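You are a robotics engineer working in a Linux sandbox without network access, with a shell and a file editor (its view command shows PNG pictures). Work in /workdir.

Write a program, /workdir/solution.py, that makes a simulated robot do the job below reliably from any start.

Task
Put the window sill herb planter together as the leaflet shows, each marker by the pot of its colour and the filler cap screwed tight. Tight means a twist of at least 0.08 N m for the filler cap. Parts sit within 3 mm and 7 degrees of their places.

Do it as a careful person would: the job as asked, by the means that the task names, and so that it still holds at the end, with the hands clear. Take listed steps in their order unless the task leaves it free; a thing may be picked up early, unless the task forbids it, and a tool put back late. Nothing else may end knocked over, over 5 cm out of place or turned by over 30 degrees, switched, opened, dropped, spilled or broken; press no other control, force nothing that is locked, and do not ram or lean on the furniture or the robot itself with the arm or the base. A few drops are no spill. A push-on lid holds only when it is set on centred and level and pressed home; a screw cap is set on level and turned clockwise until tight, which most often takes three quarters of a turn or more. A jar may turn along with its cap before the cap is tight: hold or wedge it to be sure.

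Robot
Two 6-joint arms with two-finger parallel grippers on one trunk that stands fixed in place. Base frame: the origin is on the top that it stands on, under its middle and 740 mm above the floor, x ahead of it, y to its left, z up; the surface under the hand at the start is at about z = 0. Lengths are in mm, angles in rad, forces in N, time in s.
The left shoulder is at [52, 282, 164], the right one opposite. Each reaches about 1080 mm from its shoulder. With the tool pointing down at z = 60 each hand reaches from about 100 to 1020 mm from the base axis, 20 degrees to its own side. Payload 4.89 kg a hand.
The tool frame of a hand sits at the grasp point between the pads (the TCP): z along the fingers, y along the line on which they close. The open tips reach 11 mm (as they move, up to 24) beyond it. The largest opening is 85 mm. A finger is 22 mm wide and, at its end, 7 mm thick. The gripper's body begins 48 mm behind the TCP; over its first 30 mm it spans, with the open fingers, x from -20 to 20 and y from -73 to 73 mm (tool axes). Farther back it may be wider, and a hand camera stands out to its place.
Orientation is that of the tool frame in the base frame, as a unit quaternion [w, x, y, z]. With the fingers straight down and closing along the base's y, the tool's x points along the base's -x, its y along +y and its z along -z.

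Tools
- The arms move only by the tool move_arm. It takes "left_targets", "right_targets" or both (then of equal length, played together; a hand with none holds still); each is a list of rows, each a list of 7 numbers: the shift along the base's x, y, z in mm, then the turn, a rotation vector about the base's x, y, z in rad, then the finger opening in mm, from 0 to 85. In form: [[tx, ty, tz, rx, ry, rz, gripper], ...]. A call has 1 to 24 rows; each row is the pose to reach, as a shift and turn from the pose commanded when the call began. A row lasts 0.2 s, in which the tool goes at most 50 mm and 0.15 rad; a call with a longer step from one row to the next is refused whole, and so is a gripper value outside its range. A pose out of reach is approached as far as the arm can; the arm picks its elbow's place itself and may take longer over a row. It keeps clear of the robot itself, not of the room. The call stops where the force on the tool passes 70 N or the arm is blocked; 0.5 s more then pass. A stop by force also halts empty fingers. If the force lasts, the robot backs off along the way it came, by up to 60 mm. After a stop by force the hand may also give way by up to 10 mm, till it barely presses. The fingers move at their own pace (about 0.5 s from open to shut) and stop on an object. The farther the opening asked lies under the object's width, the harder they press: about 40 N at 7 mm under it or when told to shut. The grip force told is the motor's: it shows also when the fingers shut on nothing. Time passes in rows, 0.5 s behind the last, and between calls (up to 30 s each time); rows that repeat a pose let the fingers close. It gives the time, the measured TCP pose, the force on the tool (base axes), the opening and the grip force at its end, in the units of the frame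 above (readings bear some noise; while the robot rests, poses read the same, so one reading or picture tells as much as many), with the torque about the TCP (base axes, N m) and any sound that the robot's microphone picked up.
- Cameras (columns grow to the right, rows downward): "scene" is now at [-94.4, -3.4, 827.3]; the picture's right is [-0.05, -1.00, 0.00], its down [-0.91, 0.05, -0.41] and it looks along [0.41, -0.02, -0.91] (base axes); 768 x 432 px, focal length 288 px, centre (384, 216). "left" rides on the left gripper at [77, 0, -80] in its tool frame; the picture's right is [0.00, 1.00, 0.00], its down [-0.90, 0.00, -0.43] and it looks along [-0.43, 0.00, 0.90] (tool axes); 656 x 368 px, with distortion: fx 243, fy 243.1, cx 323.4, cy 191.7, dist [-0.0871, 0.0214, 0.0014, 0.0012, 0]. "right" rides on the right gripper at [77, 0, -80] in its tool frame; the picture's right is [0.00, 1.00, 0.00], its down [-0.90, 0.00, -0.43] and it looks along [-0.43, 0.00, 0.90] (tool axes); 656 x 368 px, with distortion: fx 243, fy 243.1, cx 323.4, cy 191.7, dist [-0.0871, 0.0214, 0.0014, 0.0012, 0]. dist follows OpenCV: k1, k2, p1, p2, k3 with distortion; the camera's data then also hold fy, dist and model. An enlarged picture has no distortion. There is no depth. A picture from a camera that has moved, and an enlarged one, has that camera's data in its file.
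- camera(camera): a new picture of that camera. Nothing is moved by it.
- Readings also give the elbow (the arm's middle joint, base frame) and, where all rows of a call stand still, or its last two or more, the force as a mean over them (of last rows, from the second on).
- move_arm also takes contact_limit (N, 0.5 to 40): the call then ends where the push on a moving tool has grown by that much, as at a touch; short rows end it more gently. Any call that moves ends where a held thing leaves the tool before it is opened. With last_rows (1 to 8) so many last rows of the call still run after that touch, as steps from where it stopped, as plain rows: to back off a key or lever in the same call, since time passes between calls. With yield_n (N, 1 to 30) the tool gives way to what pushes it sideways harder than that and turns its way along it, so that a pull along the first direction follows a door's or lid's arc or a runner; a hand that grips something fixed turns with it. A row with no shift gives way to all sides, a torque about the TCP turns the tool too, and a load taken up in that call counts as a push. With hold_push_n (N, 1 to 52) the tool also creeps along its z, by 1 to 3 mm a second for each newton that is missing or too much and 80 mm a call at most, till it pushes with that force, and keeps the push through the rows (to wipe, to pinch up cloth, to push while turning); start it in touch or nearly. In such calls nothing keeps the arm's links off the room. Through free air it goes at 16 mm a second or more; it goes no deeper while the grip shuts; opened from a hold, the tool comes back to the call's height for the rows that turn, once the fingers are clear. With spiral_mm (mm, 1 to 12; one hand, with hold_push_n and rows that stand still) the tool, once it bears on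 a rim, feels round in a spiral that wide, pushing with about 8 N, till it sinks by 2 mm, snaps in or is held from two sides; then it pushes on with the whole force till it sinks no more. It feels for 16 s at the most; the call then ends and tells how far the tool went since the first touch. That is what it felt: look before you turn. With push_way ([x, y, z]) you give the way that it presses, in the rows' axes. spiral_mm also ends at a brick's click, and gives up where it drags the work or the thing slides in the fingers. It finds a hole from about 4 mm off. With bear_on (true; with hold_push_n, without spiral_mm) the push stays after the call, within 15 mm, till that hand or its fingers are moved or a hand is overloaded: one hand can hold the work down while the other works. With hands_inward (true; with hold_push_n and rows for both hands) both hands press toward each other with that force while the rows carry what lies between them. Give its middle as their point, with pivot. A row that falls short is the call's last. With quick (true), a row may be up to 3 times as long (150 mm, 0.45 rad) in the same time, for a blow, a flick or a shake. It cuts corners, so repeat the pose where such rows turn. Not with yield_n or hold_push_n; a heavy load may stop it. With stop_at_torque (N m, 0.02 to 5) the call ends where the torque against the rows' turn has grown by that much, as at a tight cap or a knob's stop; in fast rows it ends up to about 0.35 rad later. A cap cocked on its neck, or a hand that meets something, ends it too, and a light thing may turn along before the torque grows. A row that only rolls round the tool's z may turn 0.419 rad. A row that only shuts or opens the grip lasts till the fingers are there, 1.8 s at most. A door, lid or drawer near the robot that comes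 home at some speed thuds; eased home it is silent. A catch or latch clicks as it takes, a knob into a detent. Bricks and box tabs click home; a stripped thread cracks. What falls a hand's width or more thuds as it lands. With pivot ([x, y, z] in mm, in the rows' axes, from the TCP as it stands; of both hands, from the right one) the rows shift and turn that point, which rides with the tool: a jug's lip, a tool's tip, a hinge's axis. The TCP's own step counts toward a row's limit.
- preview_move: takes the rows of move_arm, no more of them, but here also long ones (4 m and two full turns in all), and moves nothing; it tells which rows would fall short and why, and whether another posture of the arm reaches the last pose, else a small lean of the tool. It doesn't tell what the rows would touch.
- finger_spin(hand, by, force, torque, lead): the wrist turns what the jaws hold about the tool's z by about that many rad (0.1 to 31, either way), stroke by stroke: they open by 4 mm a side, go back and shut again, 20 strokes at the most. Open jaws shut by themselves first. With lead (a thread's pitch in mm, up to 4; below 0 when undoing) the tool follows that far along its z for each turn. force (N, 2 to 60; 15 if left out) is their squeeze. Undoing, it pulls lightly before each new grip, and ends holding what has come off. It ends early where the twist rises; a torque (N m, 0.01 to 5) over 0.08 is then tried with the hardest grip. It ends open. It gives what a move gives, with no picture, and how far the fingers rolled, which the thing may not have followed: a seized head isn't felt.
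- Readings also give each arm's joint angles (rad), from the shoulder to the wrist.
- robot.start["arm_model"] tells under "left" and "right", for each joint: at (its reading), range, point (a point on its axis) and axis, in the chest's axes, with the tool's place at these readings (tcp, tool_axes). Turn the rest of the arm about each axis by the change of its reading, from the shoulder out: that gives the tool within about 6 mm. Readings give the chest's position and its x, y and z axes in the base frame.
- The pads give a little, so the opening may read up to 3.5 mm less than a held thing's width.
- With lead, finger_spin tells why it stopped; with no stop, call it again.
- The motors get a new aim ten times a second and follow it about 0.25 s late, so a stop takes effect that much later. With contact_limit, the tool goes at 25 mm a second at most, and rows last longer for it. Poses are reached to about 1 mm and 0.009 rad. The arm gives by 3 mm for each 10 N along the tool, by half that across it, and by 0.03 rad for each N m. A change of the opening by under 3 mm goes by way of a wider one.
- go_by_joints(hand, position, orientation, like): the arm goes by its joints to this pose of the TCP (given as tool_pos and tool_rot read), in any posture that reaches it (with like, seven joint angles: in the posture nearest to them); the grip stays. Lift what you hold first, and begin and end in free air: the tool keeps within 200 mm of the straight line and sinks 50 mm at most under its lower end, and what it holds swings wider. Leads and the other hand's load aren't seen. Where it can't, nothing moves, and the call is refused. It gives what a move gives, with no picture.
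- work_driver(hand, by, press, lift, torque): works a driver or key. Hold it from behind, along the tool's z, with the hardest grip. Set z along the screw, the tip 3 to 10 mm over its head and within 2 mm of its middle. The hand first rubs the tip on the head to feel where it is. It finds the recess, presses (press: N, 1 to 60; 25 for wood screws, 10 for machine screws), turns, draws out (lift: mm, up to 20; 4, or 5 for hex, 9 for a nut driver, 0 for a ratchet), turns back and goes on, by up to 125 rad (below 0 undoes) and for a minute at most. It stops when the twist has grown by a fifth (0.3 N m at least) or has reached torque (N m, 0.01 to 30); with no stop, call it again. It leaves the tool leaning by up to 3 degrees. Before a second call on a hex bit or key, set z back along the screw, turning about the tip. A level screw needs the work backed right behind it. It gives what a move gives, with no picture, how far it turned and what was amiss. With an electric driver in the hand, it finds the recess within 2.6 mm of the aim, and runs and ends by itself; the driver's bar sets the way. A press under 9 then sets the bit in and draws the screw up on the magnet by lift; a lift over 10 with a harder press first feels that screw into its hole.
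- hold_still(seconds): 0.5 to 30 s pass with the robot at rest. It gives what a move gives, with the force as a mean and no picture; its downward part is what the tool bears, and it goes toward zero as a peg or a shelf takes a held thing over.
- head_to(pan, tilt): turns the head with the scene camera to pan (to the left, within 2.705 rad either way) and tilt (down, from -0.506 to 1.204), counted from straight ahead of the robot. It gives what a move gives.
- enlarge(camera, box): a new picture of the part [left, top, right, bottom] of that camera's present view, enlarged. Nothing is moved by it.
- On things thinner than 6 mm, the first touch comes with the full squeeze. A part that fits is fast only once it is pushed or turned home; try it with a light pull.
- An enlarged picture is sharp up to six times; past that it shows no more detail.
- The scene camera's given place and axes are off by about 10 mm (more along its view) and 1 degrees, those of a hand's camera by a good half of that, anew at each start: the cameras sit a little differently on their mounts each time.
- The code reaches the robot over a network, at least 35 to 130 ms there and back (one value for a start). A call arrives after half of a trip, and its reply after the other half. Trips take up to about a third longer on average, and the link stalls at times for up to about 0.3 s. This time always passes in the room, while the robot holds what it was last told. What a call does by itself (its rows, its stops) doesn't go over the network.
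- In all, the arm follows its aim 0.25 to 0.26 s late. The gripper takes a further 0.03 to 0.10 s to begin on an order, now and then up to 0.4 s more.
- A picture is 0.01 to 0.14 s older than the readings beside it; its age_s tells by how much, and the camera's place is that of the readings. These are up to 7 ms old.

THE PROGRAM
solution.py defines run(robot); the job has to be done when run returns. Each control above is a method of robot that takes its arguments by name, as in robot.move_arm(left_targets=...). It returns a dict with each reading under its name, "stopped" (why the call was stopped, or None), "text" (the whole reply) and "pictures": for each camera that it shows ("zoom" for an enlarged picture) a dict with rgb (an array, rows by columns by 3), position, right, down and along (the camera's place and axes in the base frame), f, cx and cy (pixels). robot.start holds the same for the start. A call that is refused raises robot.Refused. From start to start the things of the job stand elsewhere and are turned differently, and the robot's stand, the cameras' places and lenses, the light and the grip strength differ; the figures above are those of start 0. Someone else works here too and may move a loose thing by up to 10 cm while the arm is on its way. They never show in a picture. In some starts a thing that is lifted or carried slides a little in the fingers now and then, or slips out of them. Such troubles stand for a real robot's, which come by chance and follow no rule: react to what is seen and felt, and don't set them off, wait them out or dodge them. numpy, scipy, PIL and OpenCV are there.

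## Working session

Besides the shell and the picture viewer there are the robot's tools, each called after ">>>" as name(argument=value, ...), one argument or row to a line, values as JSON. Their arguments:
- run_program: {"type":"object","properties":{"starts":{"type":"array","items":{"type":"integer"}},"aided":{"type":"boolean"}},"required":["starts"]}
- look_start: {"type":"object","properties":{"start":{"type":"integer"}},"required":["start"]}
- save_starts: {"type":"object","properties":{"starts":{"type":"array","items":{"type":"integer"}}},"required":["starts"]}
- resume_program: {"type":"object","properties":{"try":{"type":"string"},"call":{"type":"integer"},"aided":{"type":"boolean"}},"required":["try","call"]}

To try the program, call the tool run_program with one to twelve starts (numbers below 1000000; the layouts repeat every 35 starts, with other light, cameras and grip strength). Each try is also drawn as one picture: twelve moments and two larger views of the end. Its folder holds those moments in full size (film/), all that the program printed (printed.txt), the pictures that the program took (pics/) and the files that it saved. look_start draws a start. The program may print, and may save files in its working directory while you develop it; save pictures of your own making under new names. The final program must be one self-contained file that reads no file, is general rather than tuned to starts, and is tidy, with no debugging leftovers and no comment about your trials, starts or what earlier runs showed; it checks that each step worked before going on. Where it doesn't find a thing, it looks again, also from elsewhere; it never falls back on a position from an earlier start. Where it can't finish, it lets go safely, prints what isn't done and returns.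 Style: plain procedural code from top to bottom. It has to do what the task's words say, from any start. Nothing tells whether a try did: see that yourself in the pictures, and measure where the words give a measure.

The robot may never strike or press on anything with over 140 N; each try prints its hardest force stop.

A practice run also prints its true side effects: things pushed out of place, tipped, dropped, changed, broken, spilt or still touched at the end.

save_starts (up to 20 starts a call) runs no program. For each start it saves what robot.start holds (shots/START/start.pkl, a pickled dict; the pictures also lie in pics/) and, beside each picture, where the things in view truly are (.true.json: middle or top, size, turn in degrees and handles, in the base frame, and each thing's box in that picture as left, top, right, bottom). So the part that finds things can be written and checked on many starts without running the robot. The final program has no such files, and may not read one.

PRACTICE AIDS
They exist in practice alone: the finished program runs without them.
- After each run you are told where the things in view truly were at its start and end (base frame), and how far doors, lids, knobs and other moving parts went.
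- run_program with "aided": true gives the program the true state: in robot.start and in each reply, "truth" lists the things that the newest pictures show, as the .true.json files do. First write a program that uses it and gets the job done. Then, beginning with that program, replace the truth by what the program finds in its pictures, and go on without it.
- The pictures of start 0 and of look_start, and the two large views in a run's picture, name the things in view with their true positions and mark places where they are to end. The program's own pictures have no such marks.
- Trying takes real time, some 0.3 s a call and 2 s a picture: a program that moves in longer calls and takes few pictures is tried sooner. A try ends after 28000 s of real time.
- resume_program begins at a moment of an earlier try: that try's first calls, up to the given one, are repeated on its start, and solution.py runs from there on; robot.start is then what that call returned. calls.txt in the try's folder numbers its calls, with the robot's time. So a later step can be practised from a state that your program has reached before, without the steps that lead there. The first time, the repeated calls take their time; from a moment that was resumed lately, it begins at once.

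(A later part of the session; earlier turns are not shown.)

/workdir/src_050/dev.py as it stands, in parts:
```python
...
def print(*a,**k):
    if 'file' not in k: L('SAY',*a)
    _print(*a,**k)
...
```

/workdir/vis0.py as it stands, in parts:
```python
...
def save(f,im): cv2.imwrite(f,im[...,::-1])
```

```bash
cd /workdir && ls runs/051_start31/pics | grep png | sed -n 1,60p | tr '\n' ' '; echo; sed -n 30,200p runs/051_start31/calls.txt | awk '{printf "%s:%s:%s ", $1,$2,substr($4,1,1)}'; echo; ls runs/051_start31/film; cat runs/051_start31/pics/$(ls runs/051_start31/pics | grep json | sed -n 20p) | head -c 800
```

```text
000_left.png 000_right.png 000_scene.png 002_zoom.png 005_zoom.png 007_zoom.png 010_zoom.png 016_zoom.png 020_zoom.png 023_zoom.png 030_zoom.png 034_zoom.png 038_zoom.png 043_zoom.png 045_zoom.png 048_zoom.png 054_zoom.png 057_zoom.png 059_zoom.png 065_zoom.png 068_zoom.png 073_zoom.png 080_zoom.png 082_zoom.png 088_zoom.png 091_zoom.png 095_zoom.png 102_zoom.png 103_zoom.png 115_zoom.png 120_zoom.png 124_zoom.png 129_zoom.png 131_zoom.png 137_zoom.png 145_zoom.png 146_zoom.png 160_zoom.png 164_zoom.png 169_zoom.png 174_zoom.png 176_zoom.png 181_zoom.png 188_zoom.png 189_zoom.png 199_zoom.png 204_zoom.png 206_zoom.png 215_zoom.png 216_zoom.png 226_zoom.png 227_zoom.png 234_zoom.png 241_zoom.png 257_zoom.png 258_zoom.png 263_zoom.png 265_zoom.png 276_zoom.png 277_zoom.png 
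30:47.9:m 31:48.3:e 32:50.1:p 33:55.0:m 34:56.2:m 35:56.8:e 36:58.3:m 37:58.8:e 38:62.6:m 39:63.1:e 40:64.2:p 41:68.9:m 42:69.0:p 43:73.1:m 44:73.5:e 45:75.0:m 46:75.4:e 47:79.3:m 48:79.7:e 49:97.6:p 50:97.8:p 51:98.0:p 52:102.6:m 53:103.0:e 54:104.1:m 55:104.5:e 56:106.6:m 57:107.9:m 58:109.3:m 59:109.8:e 60:110.1:p 61:111.5:m 62:111.7:p 63:111.9:p 64:112.1:p 65:114.7:m 66:115.2:e 67:115.8:e 68:116.1:p 69:119.8:m 70:120.0:p 71:123.4:m 72:123.8:e 73:124.2:p 74:127.5:m 75:127.9:e 76:128.1:p 77:132.5:m 78:133.0:e 79:134.2:p 80:138.8:m 81:139.0:p 82:139.2:p 83:142.6:m 84:143.1:e 85:143.6:e 86:145.2:m 87:147.0:m 88:148.5:m 89:150.7:m 90:151.8:m 91:153.0:m 92:154.7:m 93:154.8:p 94:155.0:p 95:156.6:m 96:157.0:e 97:157.2:p 98:157.4:p 99:159.2:m 100:159.7:e 101:159.9:p 102:160.0:p 103:162.7:m 104:163.1:e 105:163.6:p 106:163.7:p 107:163.9:p 108:165.8:m 109:166.2:e 110:167.4:m 111:167.9:e 112:168.9:m 113:171.0:m 114:172.4:m 115:173.9:m 116:174.3:e 117:174.7:p 118:175.5:m 119:175.7:p 120:175.9:p 121:176.1:p 122:177.8:m 123:178.2:e 124:178.7:e 125:180.3:m 126:181.2:m 127:183.0:m 128:183.9:m 129:185.2:m 130:187.5:m 131:188.6:m 132:189.8:m 133:191.4:m 134:191.6:p 135:191.7:p 136:193.4:m 137:193.8:e 138:194.0:p 139:194.2:p 140:196.1:m 141:196.5:e 142:196.9:p 143:197.0:p 144:199.9:m 145:200.4:e 146:201.0:p 147:201.2:p 148:201.3:p 149:203.2:m 150:203.6:e 151:204.9:m 152:205.3:e 153:207.6:m 154:209.1:m 155:210.5:m 156:210.9:e 157:211.2:p 158:212.1:m 159:212.3:p 160:212.5:p 161:212.6:p 162:214.3:m 163:214.8:e 164:215.3:e 165:216.9:m 166:218.8:m 167:220.3:m 168:222.0:m 169:223.6:m 170:223.8:p 171:223.9:p 172:225.6:m 173:226.0:e 174:226.5:p 175:226.7:p 176:226.8:p 177:229.1:m 178:229.6:e 179:230.6:m 180:231.1:e 181:233.0:m 182:234.8:m 183:236.2:m 184:236.4:p 185:236.5:p 186:236.7:p 187:238.9:m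 188:239.4:e 189:239.9:e 190:241.0:m 191:242.8:m 192:244.4:m 193:245.7:m 194:247.4:m 195:247.6:p 196:247.7:p 197:249.2:m 198:249.6:e 199:250.1:e 200:250.2:p 
00_0s.png
01_25s.png
02_55s.png
03_109s.png
04_143s.png
05_178s.png
06_222s.png
07_308s.png
08_390s.png
09_557s.png
10_692s.png
11_843s.png
{"position": [81.0, 12.3, 181.6], "right": [0.1271, 0.9919, -0.0029], "down": [0.8963, -0.1136, 0.4288], "along": [0.4249, -0.0571, -0.9035], "f": 249.1, "cx": 306.1, "cy": 217.8, "age_s": 0.099}
```

```bash
cd /workdir && cat > mz.py <<'E'
import sys,glob,os
from PIL import Image, ImageDraw
run=sys.argv[1]; a,b=int(sys.argv[2]),int(sys.argv[3])
fs=[f for f in sorted(glob.glob(f'runs/{run}/pics/*_zoom.png'),key=lambda f:int(os.path.basename(f).split('_')[0])) if a<=int(os.path.basename(f).split('_')[0])<=b]
W,H=480,300; n=len(fs); c=4; r=(n+c-1)//c
M=Image.new('RGB',(W*c,H*r))
for i,f in enumerate(fs):
    im=Image.open(f).convert('RGB'); im.thumbnail((W,H)); ImageDraw.Draw(im).text((3,3),os.path.basename(f),fill=(255,255,0)); M.paste(im,(i%c*W,i//c*H))
M.save('v/m.png'); print(n)
E
python3 mz.py 051_start31 54 206
```

```text
32
```

View /workdir/v/m.png

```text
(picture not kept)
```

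```bash
cd /workdir
python3 build.py && cat src/dev.py && cat src/b_vision.py
```

```text
1726 lines


# ================= development wrapper (not part of the final program)
import pickle, time, traceback, copy
np.set_printoptions(suppress=True, linewidth=200, precision=1)
DEV = dict(log=open("dev.txt", "w"), fits=[], truth=[], n=0, shots=0)
NAME = {'trough':'planter trough','lid':'planter lid','holder':'parts holder','cap':'filler cap','tube':'gauge tube','stick':'float stick','cup':'wick cup'}
def L(*a):
    print(f"[{DEV['n']} {now.readings.get('clock',0):.0f}s]", *a, file=DEV['log'], flush=True)
def true_of(part, pose):
    ts=[t for t in DEV['truth'] if t['name']==NAME.get(part['kind'],part['kind'])]
    if not ts or pose is None: return ''
    pts=skin(dict(kind=part['kind'],pose=pose)); c=(pts.min(0)+pts.max(0))/2
    t=min(ts,key=lambda t:np.linalg.norm(np.array(t['centre'])-c))
    y=f" dyaw {np.degrees(wrap(yaw_of(pose)-np.radians(t['yaw']))):.1f}" if has_sides(part) else ''
    return f"err {c[:2]-t['centre'][:2]} dfoot {pts[:,2].min()-t['foot_top_z'][0]:.1f}{y} tilt {np.degrees(tilt_of(pose)):.1f}/{t['tilt']} true {t['centre']}"
class Spy:
    def __init__(s, r): s.r=r; s.start=r.start; s.Refused=r.Refused
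    def __getattr__(s, name):
        def call(**kw):
            try: rep=getattr(s.r,name)(**kw)
            except s.r.Refused as e:
                L('REFUSED',name,e); raise
            if name!='preview_move': DEV['n']+=1
            if rep.get('truth') and name in('enlarge','camera'): DEV['truth']=rep['truth']
            extra=[l[:230] for l in rep['text'].split('\n') if l and not l.startswith(('clock','left_','right_','chest','head','left joints','right joints','truth','zoom','picture'))]
            opts={k:v for k,v in kw.items() if not k.endswith('targets')}
            if name=='preview_move':
                if 'every row' not in rep['text']: L('   preview',list(kw)[0][0],np.array(list(kw.values())[0][-1]),rep['text'][:200].replace('\n',' '))
            elif name!='enlarge':
                h='left' if 'left_targets' in kw or kw.get('hand')=='left' else 'right'
                if opts or extra or rep['stopped']:
                    L('   ',name,h[0],opts,np.array(rep[h+'_tool_pos']),'w',rep[h+'_width'],'F',rep[h+'_force'],[e for e in extra if 'changed by as much' not in e],'TOUCH' if 'changed by as much' in str(rep['stopped']) else '')
            return rep
        return call
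def wrap_fn(name, before=None, after=None):
    f=globals()[name]
    def g(*a,**k):
        if before: before(*a,**k)
        r=f(*a,**k)
        if after: after(r,*a,**k)
        return r
    g.__name__=name; globals()[name]=g
def lite(parts): return [dict(kind=p['kind'],pose=p['pose'],seated=p['seated']) for p in parts]
def after_fit(r, *a, **k):
    DEV['q']=r[1]; DEV['pose']=r[0] if not DEV.get('qs') or r[1]>max(DEV['qs']) else DEV['pose']; DEV.setdefault('qs',[]).append(round(float(r[1]),2))
def keep(tag, part, init):
    s=DEV['shot']; DEV['fits'].append(dict(tag=tag,kind=part['kind'],index=[p is part for p in now.parts].index(True),init=init,pose=part['pose'],shot=s['id'],parts=lite(now.parts),truth=DEV['truth'],qs=DEV['qs'],n=DEV['n'],spot=part.get('spot')))
def after_shot(r, hand, picture, *a):
    r['id']=len(DEV.setdefault('pics',[])); DEV['shot']=r
    DEV['pics'].append(dict({k:v for k,v in r.items() if k!='rgb'},png=cv2.imencode('.png',picture['rgb'])[1],truth=DEV['truth'],n=DEV['n']))
def pre(hand, part, *a, **k): DEV['init']=part['pose']; DEV['qs']=[]; DEV['off']=part['offset']
def after_look(r, hand, part, *a, **k):
    L('  look',hand[0],part['kind'],'OK' if r else 'FAIL',DEV['qs'],'moved',DEV['pose'][:3,3]-DEV['init'][:3,3],true_of(part,DEV['pose']),'#',DEV['shot']['id']); keep('look',part,DEV['init'])
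def after_hold(r, hand, part):
    L('  hold',part['kind'],DEV['qs'],'w',opening_of(hand),'moved',part['pose'][:3,3]-DEV['init'][:3,3],true_of(part,part['pose']),'#',DEV['shot']['id']); keep('hold',part,DEV['init'])
wrap_fn('best_fit',after=after_fit); wrap_fn('new_shot',after=after_shot); wrap_fn('look_at',pre,after_look); wrap_fn('measure_hold',pre,after_hold)
wrap_fn('pick_out',after=lambda r,p,s:L(' found',p['kind'],None if p['pose'] is None else true_of_all(p,s)))
def true_of_all(p,shots):
    t=DEV['truth']; DEV['truth']=[x for s in shots for x in DEV['pics'][s['id']]['truth']]; o=true_of(p,p['pose']) or p['pose'][:3,3]; DEV['truth']=t; return o
wrap_fn('fit_mount',after=lambda r,h,l,s:L(' mount',h,round(r,2),now.mount[h][:3,3],turn_between(np.eye(4),now.mount[h])*1000,'lid',l['pose'][:2,3],np.degrees(yaw_of(l['pose'])).round(2)))
wrap_fn('plan_grasp',after=lambda r,p:L(' plan',p['kind'],p['pose'][:3,3],r[0],r[1][0],'yaw',round(np.degrees(r[1][1])),'lean',r[1][2]))
wrap_fn('install',before=lambda p:L('INSTALL',p['kind'])); wrap_fn('screw_cap',before=lambda p:L('SCREW'))
wrap_fn('aim_at_seat',after=lambda r,h,p:L('  goal',r[:3,3],'yaw',round(np.degrees(heading(r)))))
wrap_fn('pick_up',after=lambda r,p:L('  gripped',opening_of(p['hand']),now.readings[p['hand']+'_gripper_force']))
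def pre_att(part,shots): DEV['init']=part['pose']
def after_att(r,part,shots):
    L('  attitude',part['kind'],round(r[1],2),true_of(part,r[0]),'#',[s['id'] for s in shots]); DEV.setdefault('atts',[]).append(dict(kind=part['kind'],index=[p is part for p in now.parts].index(True),init=part['pose'],pose=r[0],ids=[s['id'] for s in shots],parts=lite(now.parts),truth=DEV['truth']))
wrap_fn('best_attitude',after=after_att); wrap_fn('lay_down',before=lambda h,p:L('LAY DOWN'))
wrap_fn('survey',after=lambda r,views:DEV.setdefault('surveys',[]).append(dict(ids=[s['id'] for s in r],parts=[dict(q,free=p['carrier'] is None,hand=p['hand']) for p,q in zip(now.parts,lite(now.parts))])))
wrap_fn('look_round_shoulders',after=lambda r:L('GLANCE',[(p['kind'],None if p['pose'] is None else p['pose'][:2,3]) for p in now.parts if 'pot' in p['kind']],'limits',[round(float(swing_limit(h)),2) for h in HANDS]))
wrap_fn('back_out',before=lambda h:L('SAY BACK OUT'))
_print=print
def print(*a,**k):
    if 'file' not in k: L('SAY',*a)
    _print(*a,**k)
core_run=run
def run(robot):
    t0=time.time(); now.readings={}
    try: core_run(Spy(robot))
    except Exception:
        L(traceback.format_exc()); _print(traceback.format_exc()[-600:])
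    L('real',round(time.time()-t0))
    pickle.dump(dict(atts=DEV.get('atts'),surveys=DEV.get('surveys'),fits=DEV['fits'],pics=DEV.get('pics'),gain=getattr(now,'gain',0),mount=getattr(now,'mount',0),unknown=now.unknown),open('dev.pkl','wb'))


# ---------------------------------------------------------------- pictures

TABLE_COLOUR = np.array([74.0, 101.0, 132.0])
VIEW_SIZE, SMALLEST_VIEW = np.array([656, 368]), np.array([110, 70])


def tone(rgb, name):
    """How much each pixel, balanced on the table's colour, is of the named kind (about 0 to 1)."""
    red, green, blue = (rgb[..., channel] + 5 for channel in range(3))
    warm, cool = np.log(red / green), np.log(blue / green)
    if name == "bright":
        return red / 200
    if name == "glossy":
        return blue / 200
    if name == "lit":
        return np.log(green) / 2
    if name == "black":
        return ramp(blue, 55, 25)
    if name == "dark":
        return ramp(blue, 130, 40)
    if name == "white":
        return ramp(red, 50, 90) * ramp(warm, -0.24, -0.14) * ramp(cool, -0.22, -0.12) * ramp(cool, 0.22, 0.12)
    if name == "wood":
        return ramp(warm - cool, -0.1, 0.25) * ramp(red, 40, 80)
    if name == "tan":
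        return ramp(warm - cool, -0.5, 0.6)
    if name == "pale":
        return ramp(cool - warm, -0.2, 0.25)
    if name == "mint":
        return ramp(cool, 0.22, 0.1) * ramp(warm, -0.06, -0.14) * ramp(green, 100, 135)
    if name == "bluish":
        return ramp(cool - warm, -0.3, 1.2)
    if name == "blue":
        return ramp(cool - warm, 0.2, 1.2)
    if name == "red":
        return ramp(warm, 0.2, 0.5) * ramp(cool, 0.45, 0.25)
    if name == "green":
        return ramp(warm, -0.15, -0.4) * ramp(cool, 0.05, -0.25)
    if name == "purple":
        return ramp(warm, -0.22, 0.0) * ramp(cool, 0.15, 0.38)
    if name == "yellow":
        return ramp(cool + warm, -0.25, -0.55) * ramp(warm, -0.35, -0.15) * ramp(cool, -0.3, -0.55)
    if name == "yellowish":
        return ramp(cool, 0.0, -0.9) * ramp(warm, -0.35, -0.15)
    if name == "table":
        return ramp(warm, -0.14, -0.22) * ramp(warm, -0.6, -0.5) * ramp(cool, 0.1, 0.17) * ramp(cool, 0.5, 0.42)
    raise ValueError(name)


def camera_frame(picture):
    axes, _, back = np.linalg.svd(np.column_stack([picture["right"], picture["down"], picture["along"]]))
    frame = pose_at(*picture["position"])
    frame[:3, :3] = axes @ back
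    return frame


def new_shot(hand, picture, tool_pose, opening):
    return dict(hand=hand, frame=camera_frame(picture), f=picture["f"], tool=tool_pose, opening=opening,
                centre=np.array([picture["cx"], picture["cy"]]) - 0.5,
                rgb=(picture["rgb"] * now.gain.get(hand, 1)).astype(np.float32))


def balance(shots):
    """Tints a camera's shots so that the table has its usual colour; gives the gain that does so."""
    spots = np.array([[x, y, 0] for x in range(0, 480, 6) for y in range(-400, 400, 6)])
    views = [(shot, project(shot, spots)) for shot in shots]
    colours = np.vstack([sample(shot["rgb"], pixels[lookup(free_view(shot), pixels)]) for shot, pixels in views])
    colours = colours[colours.max(axis=1) < 248] + 5
    bluish = np.log(colours[:, 2] / colours[:, 0])
    gain = TABLE_COLOUR / (np.median(colours[abs(bluish - np.percentile(bluish, 75)) < 0.12], axis=0) - 5)
    for shot in shots:
        shot["rgb"] *= gain
    return gain


def eye(shot):
    return shot["frame"] @ now.mount[shot["hand"]]


def project(shot, points):
    seen = apply(inverse(eye(shot)), points)
    return shot["f"] * seen[..., :2] / np.maximum(seen[..., 2:], 5) + shot["centre"]


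def sample(image, pixels):
    grid = pixels.astype(np.float32).reshape(-1, pixels.shape[-2] if pixels.ndim > 2 else 1, 2)
    values = cv2.remap(image, grid, None, cv2.INTER_LINEAR, borderMode=cv2.BORDER_REPLICATE)
    return values.reshape(pixels.shape[:-1] + image.shape[2:])


def lookup(mask, pixels):
    """The mask at these pixels; False outside of the picture."""
    column, row = np.moveaxis(np.rint(pixels).astype(int), -1, 0)
    inside = (column >= 0) & (column < mask.shape[1]) & (row >= 0) & (row < mask.shape[0])
    return inside & (mask[row * inside, column * inside] > 0)


def paint(mask, shot, points, value, rim=0):
    """Fills the outline of a convex piece, widened by rim pixels."""
    outline = cv2.convexHull(np.rint(project(shot, points).clip(-9000, 9000)).astype(np.int32))
    cv2.fillConvexPoly(mask, outline, value)
    if rim >= 1:
        cv2.polylines(mask, [outline], True, value, int(2 * rim))
    return mask


def free_view(shot):
    """Where the hand's own fingers leave the view free."""
    mask = np.ones(shot["rgb"].shape[:2], np.uint8)
    slack = np.array([[-1, 0, -1], [1, 0, 1]]) if shot["hand"] in now.calibrated else np.array([[-7], [7]])
    for box in hand_boxes(shot["opening"] + 1)[:9]:
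        paint(mask, shot, apply(shot["tool"], box_corners(box + slack)), 0)
    return mask


# ---------------------------------------------------------------- fitting a shape to pictures

def silhouette(part, shot):
    """Points on the part's silhouette, and the way out of it in the picture."""
    solids = pieces(part)
    outlines = [project(shot, solid) for solid in solids]
    hulls = [cv2.convexHull(pixels.astype(np.float32), returnPoints=False).ravel() for pixels in outlines]
    points, ways = [], []
    for index in range(len(shape_of(part)["body"])):
        solid, pixels, hull = solids[index], outlines[index], hulls[index]
        others = [outlines[k][hulls[k]].astype(np.float32) for k in range(len(solids)) if k != index]
        sides = pixels[np.roll(hull, -1)] - pixels[hull]
        lengths = np.linalg.norm(sides, axis=1)
        count = 64 if np.ptp(solid, axis=0).max() < 150 else 160
        along = (np.arange(count) + 0.5) / count * lengths.sum()
        side = np.searchsorted(np.cumsum(lengths), along)
        share = (np.cumsum(lengths)[side] - along) / lengths[side]
        spots = solid[hull[side]] * share[:, None] + solid[np.roll(hull, -1)[side]] * (1 - share[:, None])
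        outward = sides[side, ::-1] * [1, -1] / lengths[side, None]
        bare = [all(cv2.pointPolygonTest(other, tuple(pixel), False) < 0 for other in others)
                for pixel in project(shot, spots) + outward * 0.5]
        points.append(spots[bare])
        ways.append(outward[bare])
    return np.vstack(points), np.vstack(ways)


def sharp_edges(part, shot):
    """Points on the part's sharp edges, and the way off the material in the picture."""
    edges, pose = shape_of(part)["edges"][0], part["pose"]
    points = apply(pose, edges[:, :3])
    pixels = project(shot, points)
    along = project(shot, apply(pose, edges[:, :3] + np.cross(edges[:, 3:], [0, 0, 0.1]))) - pixels
    outward = along[:, ::-1] * [1, -1] / (np.linalg.norm(along, axis=1, keepdims=True) + 1e-9)
    facing = (eye(shot)[:3, 3] - points) @ pose[:3, 2] > 15
    return points[facing], outward[facing]


def cover(part, shot):
    """For each pixel, the height of what stands before the part there."""
    top = np.where(free_view(shot) > 0, -1000, 1000).astype(np.float32)
    solids = [solid for other in now.parts if other is not part.get("self", part) and other["pose"] is not None
              for solid in pieces(other)]
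    for solid in solids:
        height = solid[:, 2].max()
        if height < eye(shot)[2, 3] - 20:
            top = np.maximum(top, paint(np.full_like(top, -1000), shot, solid, height))
    return top


def measure_edges(part, shot, top, reach):
    """Seeks the picture's edges within reach of the shape's.

    Gives the shape's points, the normals of the planes through the camera and the edges found,
    each point's distance from its plane in mm and in pixels, and how many points were in view."""
    shape, camera = shape_of(part), eye(shot)
    groups = [(*silhouette(part, shot), shape["colour"])] if shape["body"] else []
    if "edges" in shape:
        groups.append((*sharp_edges(part, shot), shape["edges"][1]))
    found, in_view = [], 0
    for points, outward, colour in groups:
        pixels = project(shot, points)
        shown = lookup(np.ones_like(top[6:, 6:]), pixels - 3)
        if shown.any():
            shown &= sample(top, pixels) < points[:, 2] + 3
        if not shown.any():
            continue
        points, outward, pixels = points[shown], outward[shown], pixels[shown]
        in_view += len(points)
        scale = shot["f"] / np.median(apply(inverse(camera), points)[:, 2])
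        span = max(reach * scale, 2.5)
        step = max(span / 14, 0.4)
        half = max(2, round(max(1.2, 0.3 * scale) / step))
        offsets = np.arange(-round(span / step) - 2 * half, round(span / step) + 2 * half + 1) * step
        profile = sample(shot["rgb"], pixels[:, None] + outward[:, None] * offsets[:, None])
        level = tone(profile, colour)
        fall = level[:, :-4 * half] + level[:, half:-3 * half] - level[:, 3 * half:-half] - level[:, 4 * half:]
        inner = np.arange(2 * half, len(offsets) - 2 * half)
        change = sum(np.linalg.norm(profile[:, inner - k] - profile[:, inner + k], axis=2) for k in range(1, half + 1))
        strength = change * np.sqrt(np.maximum(fall, 0))
        rows, best = np.arange(len(points)), strength[:, 1:-1].argmax(axis=1) + 1
        before, peak, after = (strength[rows, best + k] for k in (-1, 0, 1))
        real = (peak >= np.maximum(before, after)) & (fall[rows, best] > 0.2)
        offset = offsets[best + 2 * half] + step * 0.5 * (before - after) / np.minimum(before - 2 * peak + after, -1e-6)
        line = np.column_stack([outward * shot["f"], -((pixels - shot["centre"]) * outward).sum(axis=1) - offset])
        normals = line / np.linalg.norm(line, axis=1, keepdims=True) @ camera[:3, :3].T
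        miss = ((points - camera[:3, 3]) * normals).sum(axis=1)
        found.append(np.column_stack([points, normals, miss, offset])[real])
    found = np.vstack(found + [np.zeros((0, 8))])
    return found[:, :3], found[:, 3:6], found[:, 6], found[:, 7], in_view


def sensitivity(points, normals, frame):
    """How the points' distances change with a small twist in the frame."""
    return np.hstack([normals @ frame[:3, :3], np.cross(points - frame[:3, 3], normals) @ frame[:3, :3]])


def robust_step(rows, miss, spread, so_far, scale, trust=500.0):
    """The step that best removes the misses, where each unknown is likely to stay within its spread."""
    step, prior = np.zeros(len(spread)), 1 / (np.asarray(spread) + 1e-6) ** 2
    for _ in range(5):
        weighted = rows.T * trust / max(len(miss), 1) / (1 + ((miss + rows @ step) / scale) ** 2)
        step = -np.linalg.solve(weighted @ rows + np.diag(prior), weighted @ miss + prior * so_far)
    return step


def fit(part, shots, spread, frame=None, reach=10, start=None):
    """The pose in which the part matches the shots best, and the share of its outline that agrees.

    The spread tells how freely it may shift and turn along the axes of the frame. A seventh
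    unknown lets blur widen the whole outline, so that this is not taken for nearness."""
    trial = dict(part, self=part.get("self", part), pose=part["pose"] if start is None else start)
    frame = pose_at(*trial["pose"][:3, 3]) if frame is None else frame
    covers, so_far = [cover(trial, shot) for shot in shots], np.zeros(7)
    for span in [r for r in (18, 14, 10, 7, 5, 3.5, 2.5) if r <= reach] + [1.8, 1.2, 1.2]:
        found = [measure_edges(trial, shot, top, span) for shot, top in zip(shots, covers)]
        points, normals, miss, pixels = (np.concatenate([f[k] for f in found]) for k in range(4))
        rows = np.column_stack([sensitivity(points, normals, frame), np.ones(len(miss))])
        step = robust_step(rows, miss + so_far[6], [*spread, 0.3], so_far, max(span / 5, 0.3))
        trial["pose"] = frame @ twist(step[:6]) @ inverse(frame) @ trial["pose"]
        frame, so_far = frame @ twist(step[:6]), so_far + step
    agree = np.sum((abs(miss) < 0.7) | (abs(pixels) < 1))
    return trial["pose"], agree / max(sum(f[4] for f in found), 40)


def better_fit(expected, first, second):
    """The first fit, unless the second agrees clearly more; being far from the expected pose counts against a fit."""
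    merits = [quality - np.linalg.norm(turn_between(expected, pose)) / 2 - distance(expected, pose) / 200
              for pose, quality in (first, second)]
    return second if merits[1] > merits[0] + 0.04 else first


def best_fit(part, shot, spread, frame=None, reach=10):
    """The best of several fits that seek ever farther from the expected pose."""
    best = fit(part, [shot], spread, frame, 1)
    for span in (3.5, 7, 14):
        if span <= reach and best[1] < 0.9:
            pose = fit(part, [shot], spread, frame, span)[0]
            moved = None if frame is None else pose @ inverse(part["pose"]) @ frame
            best = better_fit(part["pose"], best, fit(part, [shot], spread, moved, 2.5, pose))
    return best


def best_attitude(part, shots):
    """The pose that matches the shots best, of all in which the part may stand, lean or lie near its present one."""
    best, to_middle = (part["pose"], 0), pose_at(*-middle_of(dict(part, pose=np.eye(4))))
    turns = [pose_at(yaw=yaw) @ twist([0, 0, 0, tilt, 0, 0]) for tilt in (0.1, 0.55, 1.0, 1.45) for yaw in YAWS[::2]]
    for reach in (18, 10):
        middle = pose_at(*middle_of(dict(part, pose=best[0])))
        starts = [best[0]] + [middle @ turn @ to_middle for turn in turns]
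        fits = [fit(part, shots, [10, 10, 10, 0.3, 0.3, 0.3], middle, reach, start) for start in starts]
        best = max(fits, key=lambda result: result[1])
    return best


def apparent_pose(lid, shot):
    """The pose in which the lid seems to be to a camera whose place on the hand is only roughly known."""
    starts = [shifted(lid["pose"], x, y) for x in (0, -20, 20) for y in (0, -20, 20)]
    fits = [fit(lid, [shot], [20, 20, 8, 0.02, 0.02, 0.1], None, 14, start) for start in starts]
    return max(fits, key=lambda result: result[1])[0]


def fit_mount(hand, lid, shots):
    """Finds how the camera sits on its hand, along with the lid's place, from views out of several sides."""
    spread = [9, 9, 0, 0, 0, 0.1] + [6] * 3 + [0.02] * 3 + [0.5]
    so_far = np.zeros(13)
    anchors = [apply(inverse(eye(shot)) @ apparent_pose(lid, shot), LID_EDGES[::5, :3]) for shot in shots]
    for span in (0, 0, 0, 3.5, 2.5, 1.8, 1.2, 1.2):
        rows, misses = [], []
        for shot, anchor in zip(shots, anchors):
            if span:
                points, normals, miss = measure_edges(lid, shot, cover(lid, shot), span)[:3]
            else:
                points = np.tile(apply(lid["pose"], LID_EDGES[::5, :3]), (2, 1))
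                normals = np.vstack([np.cross(anchor, axis) for axis in np.eye(3)[:2]]) @ eye(shot)[:3, :3].T
                normals /= np.linalg.norm(normals, axis=1, keepdims=True)
                miss = ((points - eye(shot)[:3, 3]) * normals).sum(axis=1)
            blur = apply(inverse(eye(shot)), points)[:, 2:] / shot["f"] * (span > 0)
            rows.append(np.hstack([sensitivity(points, normals, lid["pose"]),
                                   -sensitivity(points, normals, eye(shot)), blur]))
            misses.append(miss + blur[:, 0] * so_far[12])
        scale = max(span / 6, 0.25) if span else 5
        step = robust_step(np.vstack(rows), np.concatenate(misses), spread, so_far, scale, trust=5000)
        so_far += step
        lid["pose"] = lid["pose"] @ twist(step[:6])
        now.mount[hand] = now.mount[hand] @ twist(step[6:12])
    return min(fit(lid, [shot], np.zeros(6), reach=1)[1] for shot in shots)


# ---------------------------------------------------------------- searching the table

CELL, MAP_X, MAP_Y = 3.0, np.arange(-90, 720, 3.0), np.arange(-600, 690, 3.0)
MAP = np.stack(np.meshgrid(MAP_X, MAP_Y, indexing="ij"), axis=-1)
ROOM_X, ROOM_Y, ROOM_Z = np.arange(-200, 851, 10), np.arange(-700, 751, 10), np.arange(10, 281, 10)


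def overhead(shots, colour, z, hidden):
    """A map of how much the shots show of the colour at height z, leaving out the hidden parts."""
    total, weights = np.zeros(MAP.shape[:2]), np.zeros(MAP.shape[:2])
    spots = np.dstack([MAP, np.full(MAP.shape[:2], z)])
    for shot in shots:
        level = tone(shot["rgb"], colour).astype(np.float32)
        for part in hidden:
            for solid in pieces(part):
                paint(level, shot, solid, 0.4 if colour == "blue" else 0, rim=2)
        pixels, ray = project(shot, spots), eye(shot)[:3, 3] - spots
        weight = lookup(free_view(shot), pixels) * (ray[..., 2] / np.linalg.norm(ray, axis=2)) ** 4
        total += weight * sample(level, pixels)
        weights += weight
    return (total / (weights + 0.05)).astype(np.float32)


def stencil(kind, attitude):
    """Weights that favour the part's plan and the lack of its colour around it."""
    size = 2 * int(np.ptp(skin(dict(kind=kind, pose=attitude))[:, :2], axis=0).max() * 0.55 / CELL + 8) + 1
    inside = np.zeros((size, size), np.uint8)
    for solid in SHAPES[kind]["body"] or SHAPES[kind]["extra"]:
        plan = apply(attitude, solid)[:, 1::-1] / CELL + size // 2
        cv2.fillConvexPoly(inside, cv2.convexHull(np.rint(plan * 16).astype(np.int32)), 1, shift=4)
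    if kind == "cup" and attitude[2, 2] > 0.9:
        inside = cv2.erode(inside, cv2.getStructuringElement(cv2.MORPH_ELLIPSE, (5, 5)))
    around = cv2.dilate(inside, cv2.getStructuringElement(cv2.MORPH_ELLIPSE, (11, 11))) - inside
    weights = inside / inside.sum() - around / around.sum()
    if kind == "lid":
        holes = np.zeros_like(inside)
        for x in HERB_X.values():
            middle = apply(attitude, [x, POT_Y, 0])[1::-1] / CELL + size // 2
            cv2.circle(holes, tuple(np.rint(middle).astype(int).tolist()), round(20 / CELL), 1, -1)
        weights = weights / 2 + (inside - holes) / (inside - holes).sum() / 2 - holes / holes.sum() / 2
    return weights.astype(np.float32)


def candidates(part, shots, attitudes, colour, z, support=None, count=5):
    """The likeliest poses of the part on the table or on top of the support, each with its score."""
    hidden = [other for other in now.parts if other is not part and other["pose"] is not None
              and other is not support and (support is None or other["kind"] != "trough")]
    level = overhead(shots, colour, z, hidden)
    best, choice = np.full(level.shape, -1, np.float32), np.zeros(level.shape, int)
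    for index, attitude in enumerate(attitudes):
        score = cv2.filter2D(level, -1, stencil(part["kind"], attitude), borderType=cv2.BORDER_CONSTANT)
        choice[score > best] = index
        best = np.maximum(best, score)
    if support is not None:
        plan = apply(inverse(support["pose"]), np.dstack([MAP, np.zeros(level.shape)]))[..., :2]
        best[(abs(plan) > own_skin(support)[:, :2].max(axis=0)).any(axis=2)] = -1
    found = []
    for _ in range(count):
        cell = np.unravel_index(best.argmax(), best.shape)
        found.append((best[cell], shifted(attitudes[choice[cell]], *MAP[cell])))
        best[np.linalg.norm(MAP - MAP[cell], axis=2) < 45] = -1
    return found


def carve(shots):
    """The height up to which the shots leave room for something unknown, in cells of 10 mm."""
    spots = np.stack(np.meshgrid(ROOM_X, ROOM_Y, ROOM_Z, indexing="ij"), axis=-1).astype(np.float32)
    filled = np.ones(spots.shape[:3], bool)
    for shot in shots:
        clear = (tone(cv2.blur(shot["rgb"], (3, 3)), "table") > 0.4).astype(np.uint8)
        for part in now.parts:
            for solid in pieces(part) if part["pose"] is not None else []:
                paint(clear, shot, solid, 1, rim=5)
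        clear = cv2.morphologyEx(clear, cv2.MORPH_OPEN, np.ones((4, 4), np.uint8))
        filled &= ~lookup(clear * free_view(shot), project(shot, spots))
    return (np.cumprod(filled, axis=2) * ROOM_Z).max(axis=2).astype(np.float32)
```

>>> run_program(
  starts=[31],
  aided=true,
)

```text
start 31: the program ran to its end; ended at 615 s after 463 calls; force stops 0; side effects: none; picture: runs/052_start31/film.png
truly, at the start (base frame, mm): planter trough middle [325.0, -34.0, 33.0], turned -83.0 degrees; planter lid middle [151.0, 11.0, 13.0], turned -97.0 degrees; wick cup middle [190.0, 237.0, 30.0], turned -68.0 degrees; basil pot middle [235.0, 326.0, 51.0], turned -174.0 degrees; basil marker middle [337.0, -294.0, 30.0], turned -92.0 degrees; wick cup middle [337.0, 336.0, 30.0], turned -83.0 degrees; sage pot middle [331.0, 162.0, 51.0], turned -176.0 degrees; sage marker middle [335.0, -349.0, 30.0], turned -92.0 degrees; wick cup middle [72.0, 263.0, 30.0], turned 167.0 degrees; chives pot middle [341.0, 243.0, 54.0], turned -120.0 degrees; chives marker middle [339.0, -239.0, 30.0], turned -92.0 degrees; gauge tube middle [398.0, -261.0, 49.0], turned -92.0 degrees; float stick middle [396.0, -331.0, 56.0], turned -92.0 degrees; filler cap middle [234.0, -302.0, 8.0], turned -140.0 degrees; parts holder middle [367.0, -295.0, 14.0], turned -92.0 degrees; leaflet middle [537.0, 99.0, 133.0], turned -89.0 degrees
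truly, at the end (base frame, mm): planter trough middle [325.0, -34.0, 33.0], turned -83.0 degrees; planter lid middle [325.0, -35.0, 72.0], turned -83.0 degrees; wick cup middle [330.0, -4.0, 57.0], turned 175.0 degrees; basil pot middle [322.0, 72.0, 87.0], turned 161.0 degrees; basil marker middle [278.0, 66.0, 74.0], turned -83.0 degrees; wick cup middle [340.0, -80.0, 57.0], turned -150.0 degrees; sage pot middle [331.0, -4.0, 87.0], turned -139.0 degrees; sage marker middle [287.0, -9.0, 74.0], turned -83.0 degrees; wick cup middle [322.0, 72.0, 57.0], turned -38.0 degrees; chives pot middle [339.0, -79.0, 90.0], turned -152.0 degrees; chives marker middle [297.0, -84.0, 74.0], turned -83.0 degrees; gauge tube middle [364.0, -144.0, 60.0], turned -124.0 degrees; float stick middle [363.0, -144.0, 72.0], turned -69.0 degrees; filler cap middle [321.0, -149.0, 80.0], turned -152.0 degrees; door panel middle [246.0, 497.0, 74.0], turned -90.0 degrees; panel holder middle [211.0, 497.0, 14.0], turned -90.0 degrees
The planter is put together.
```

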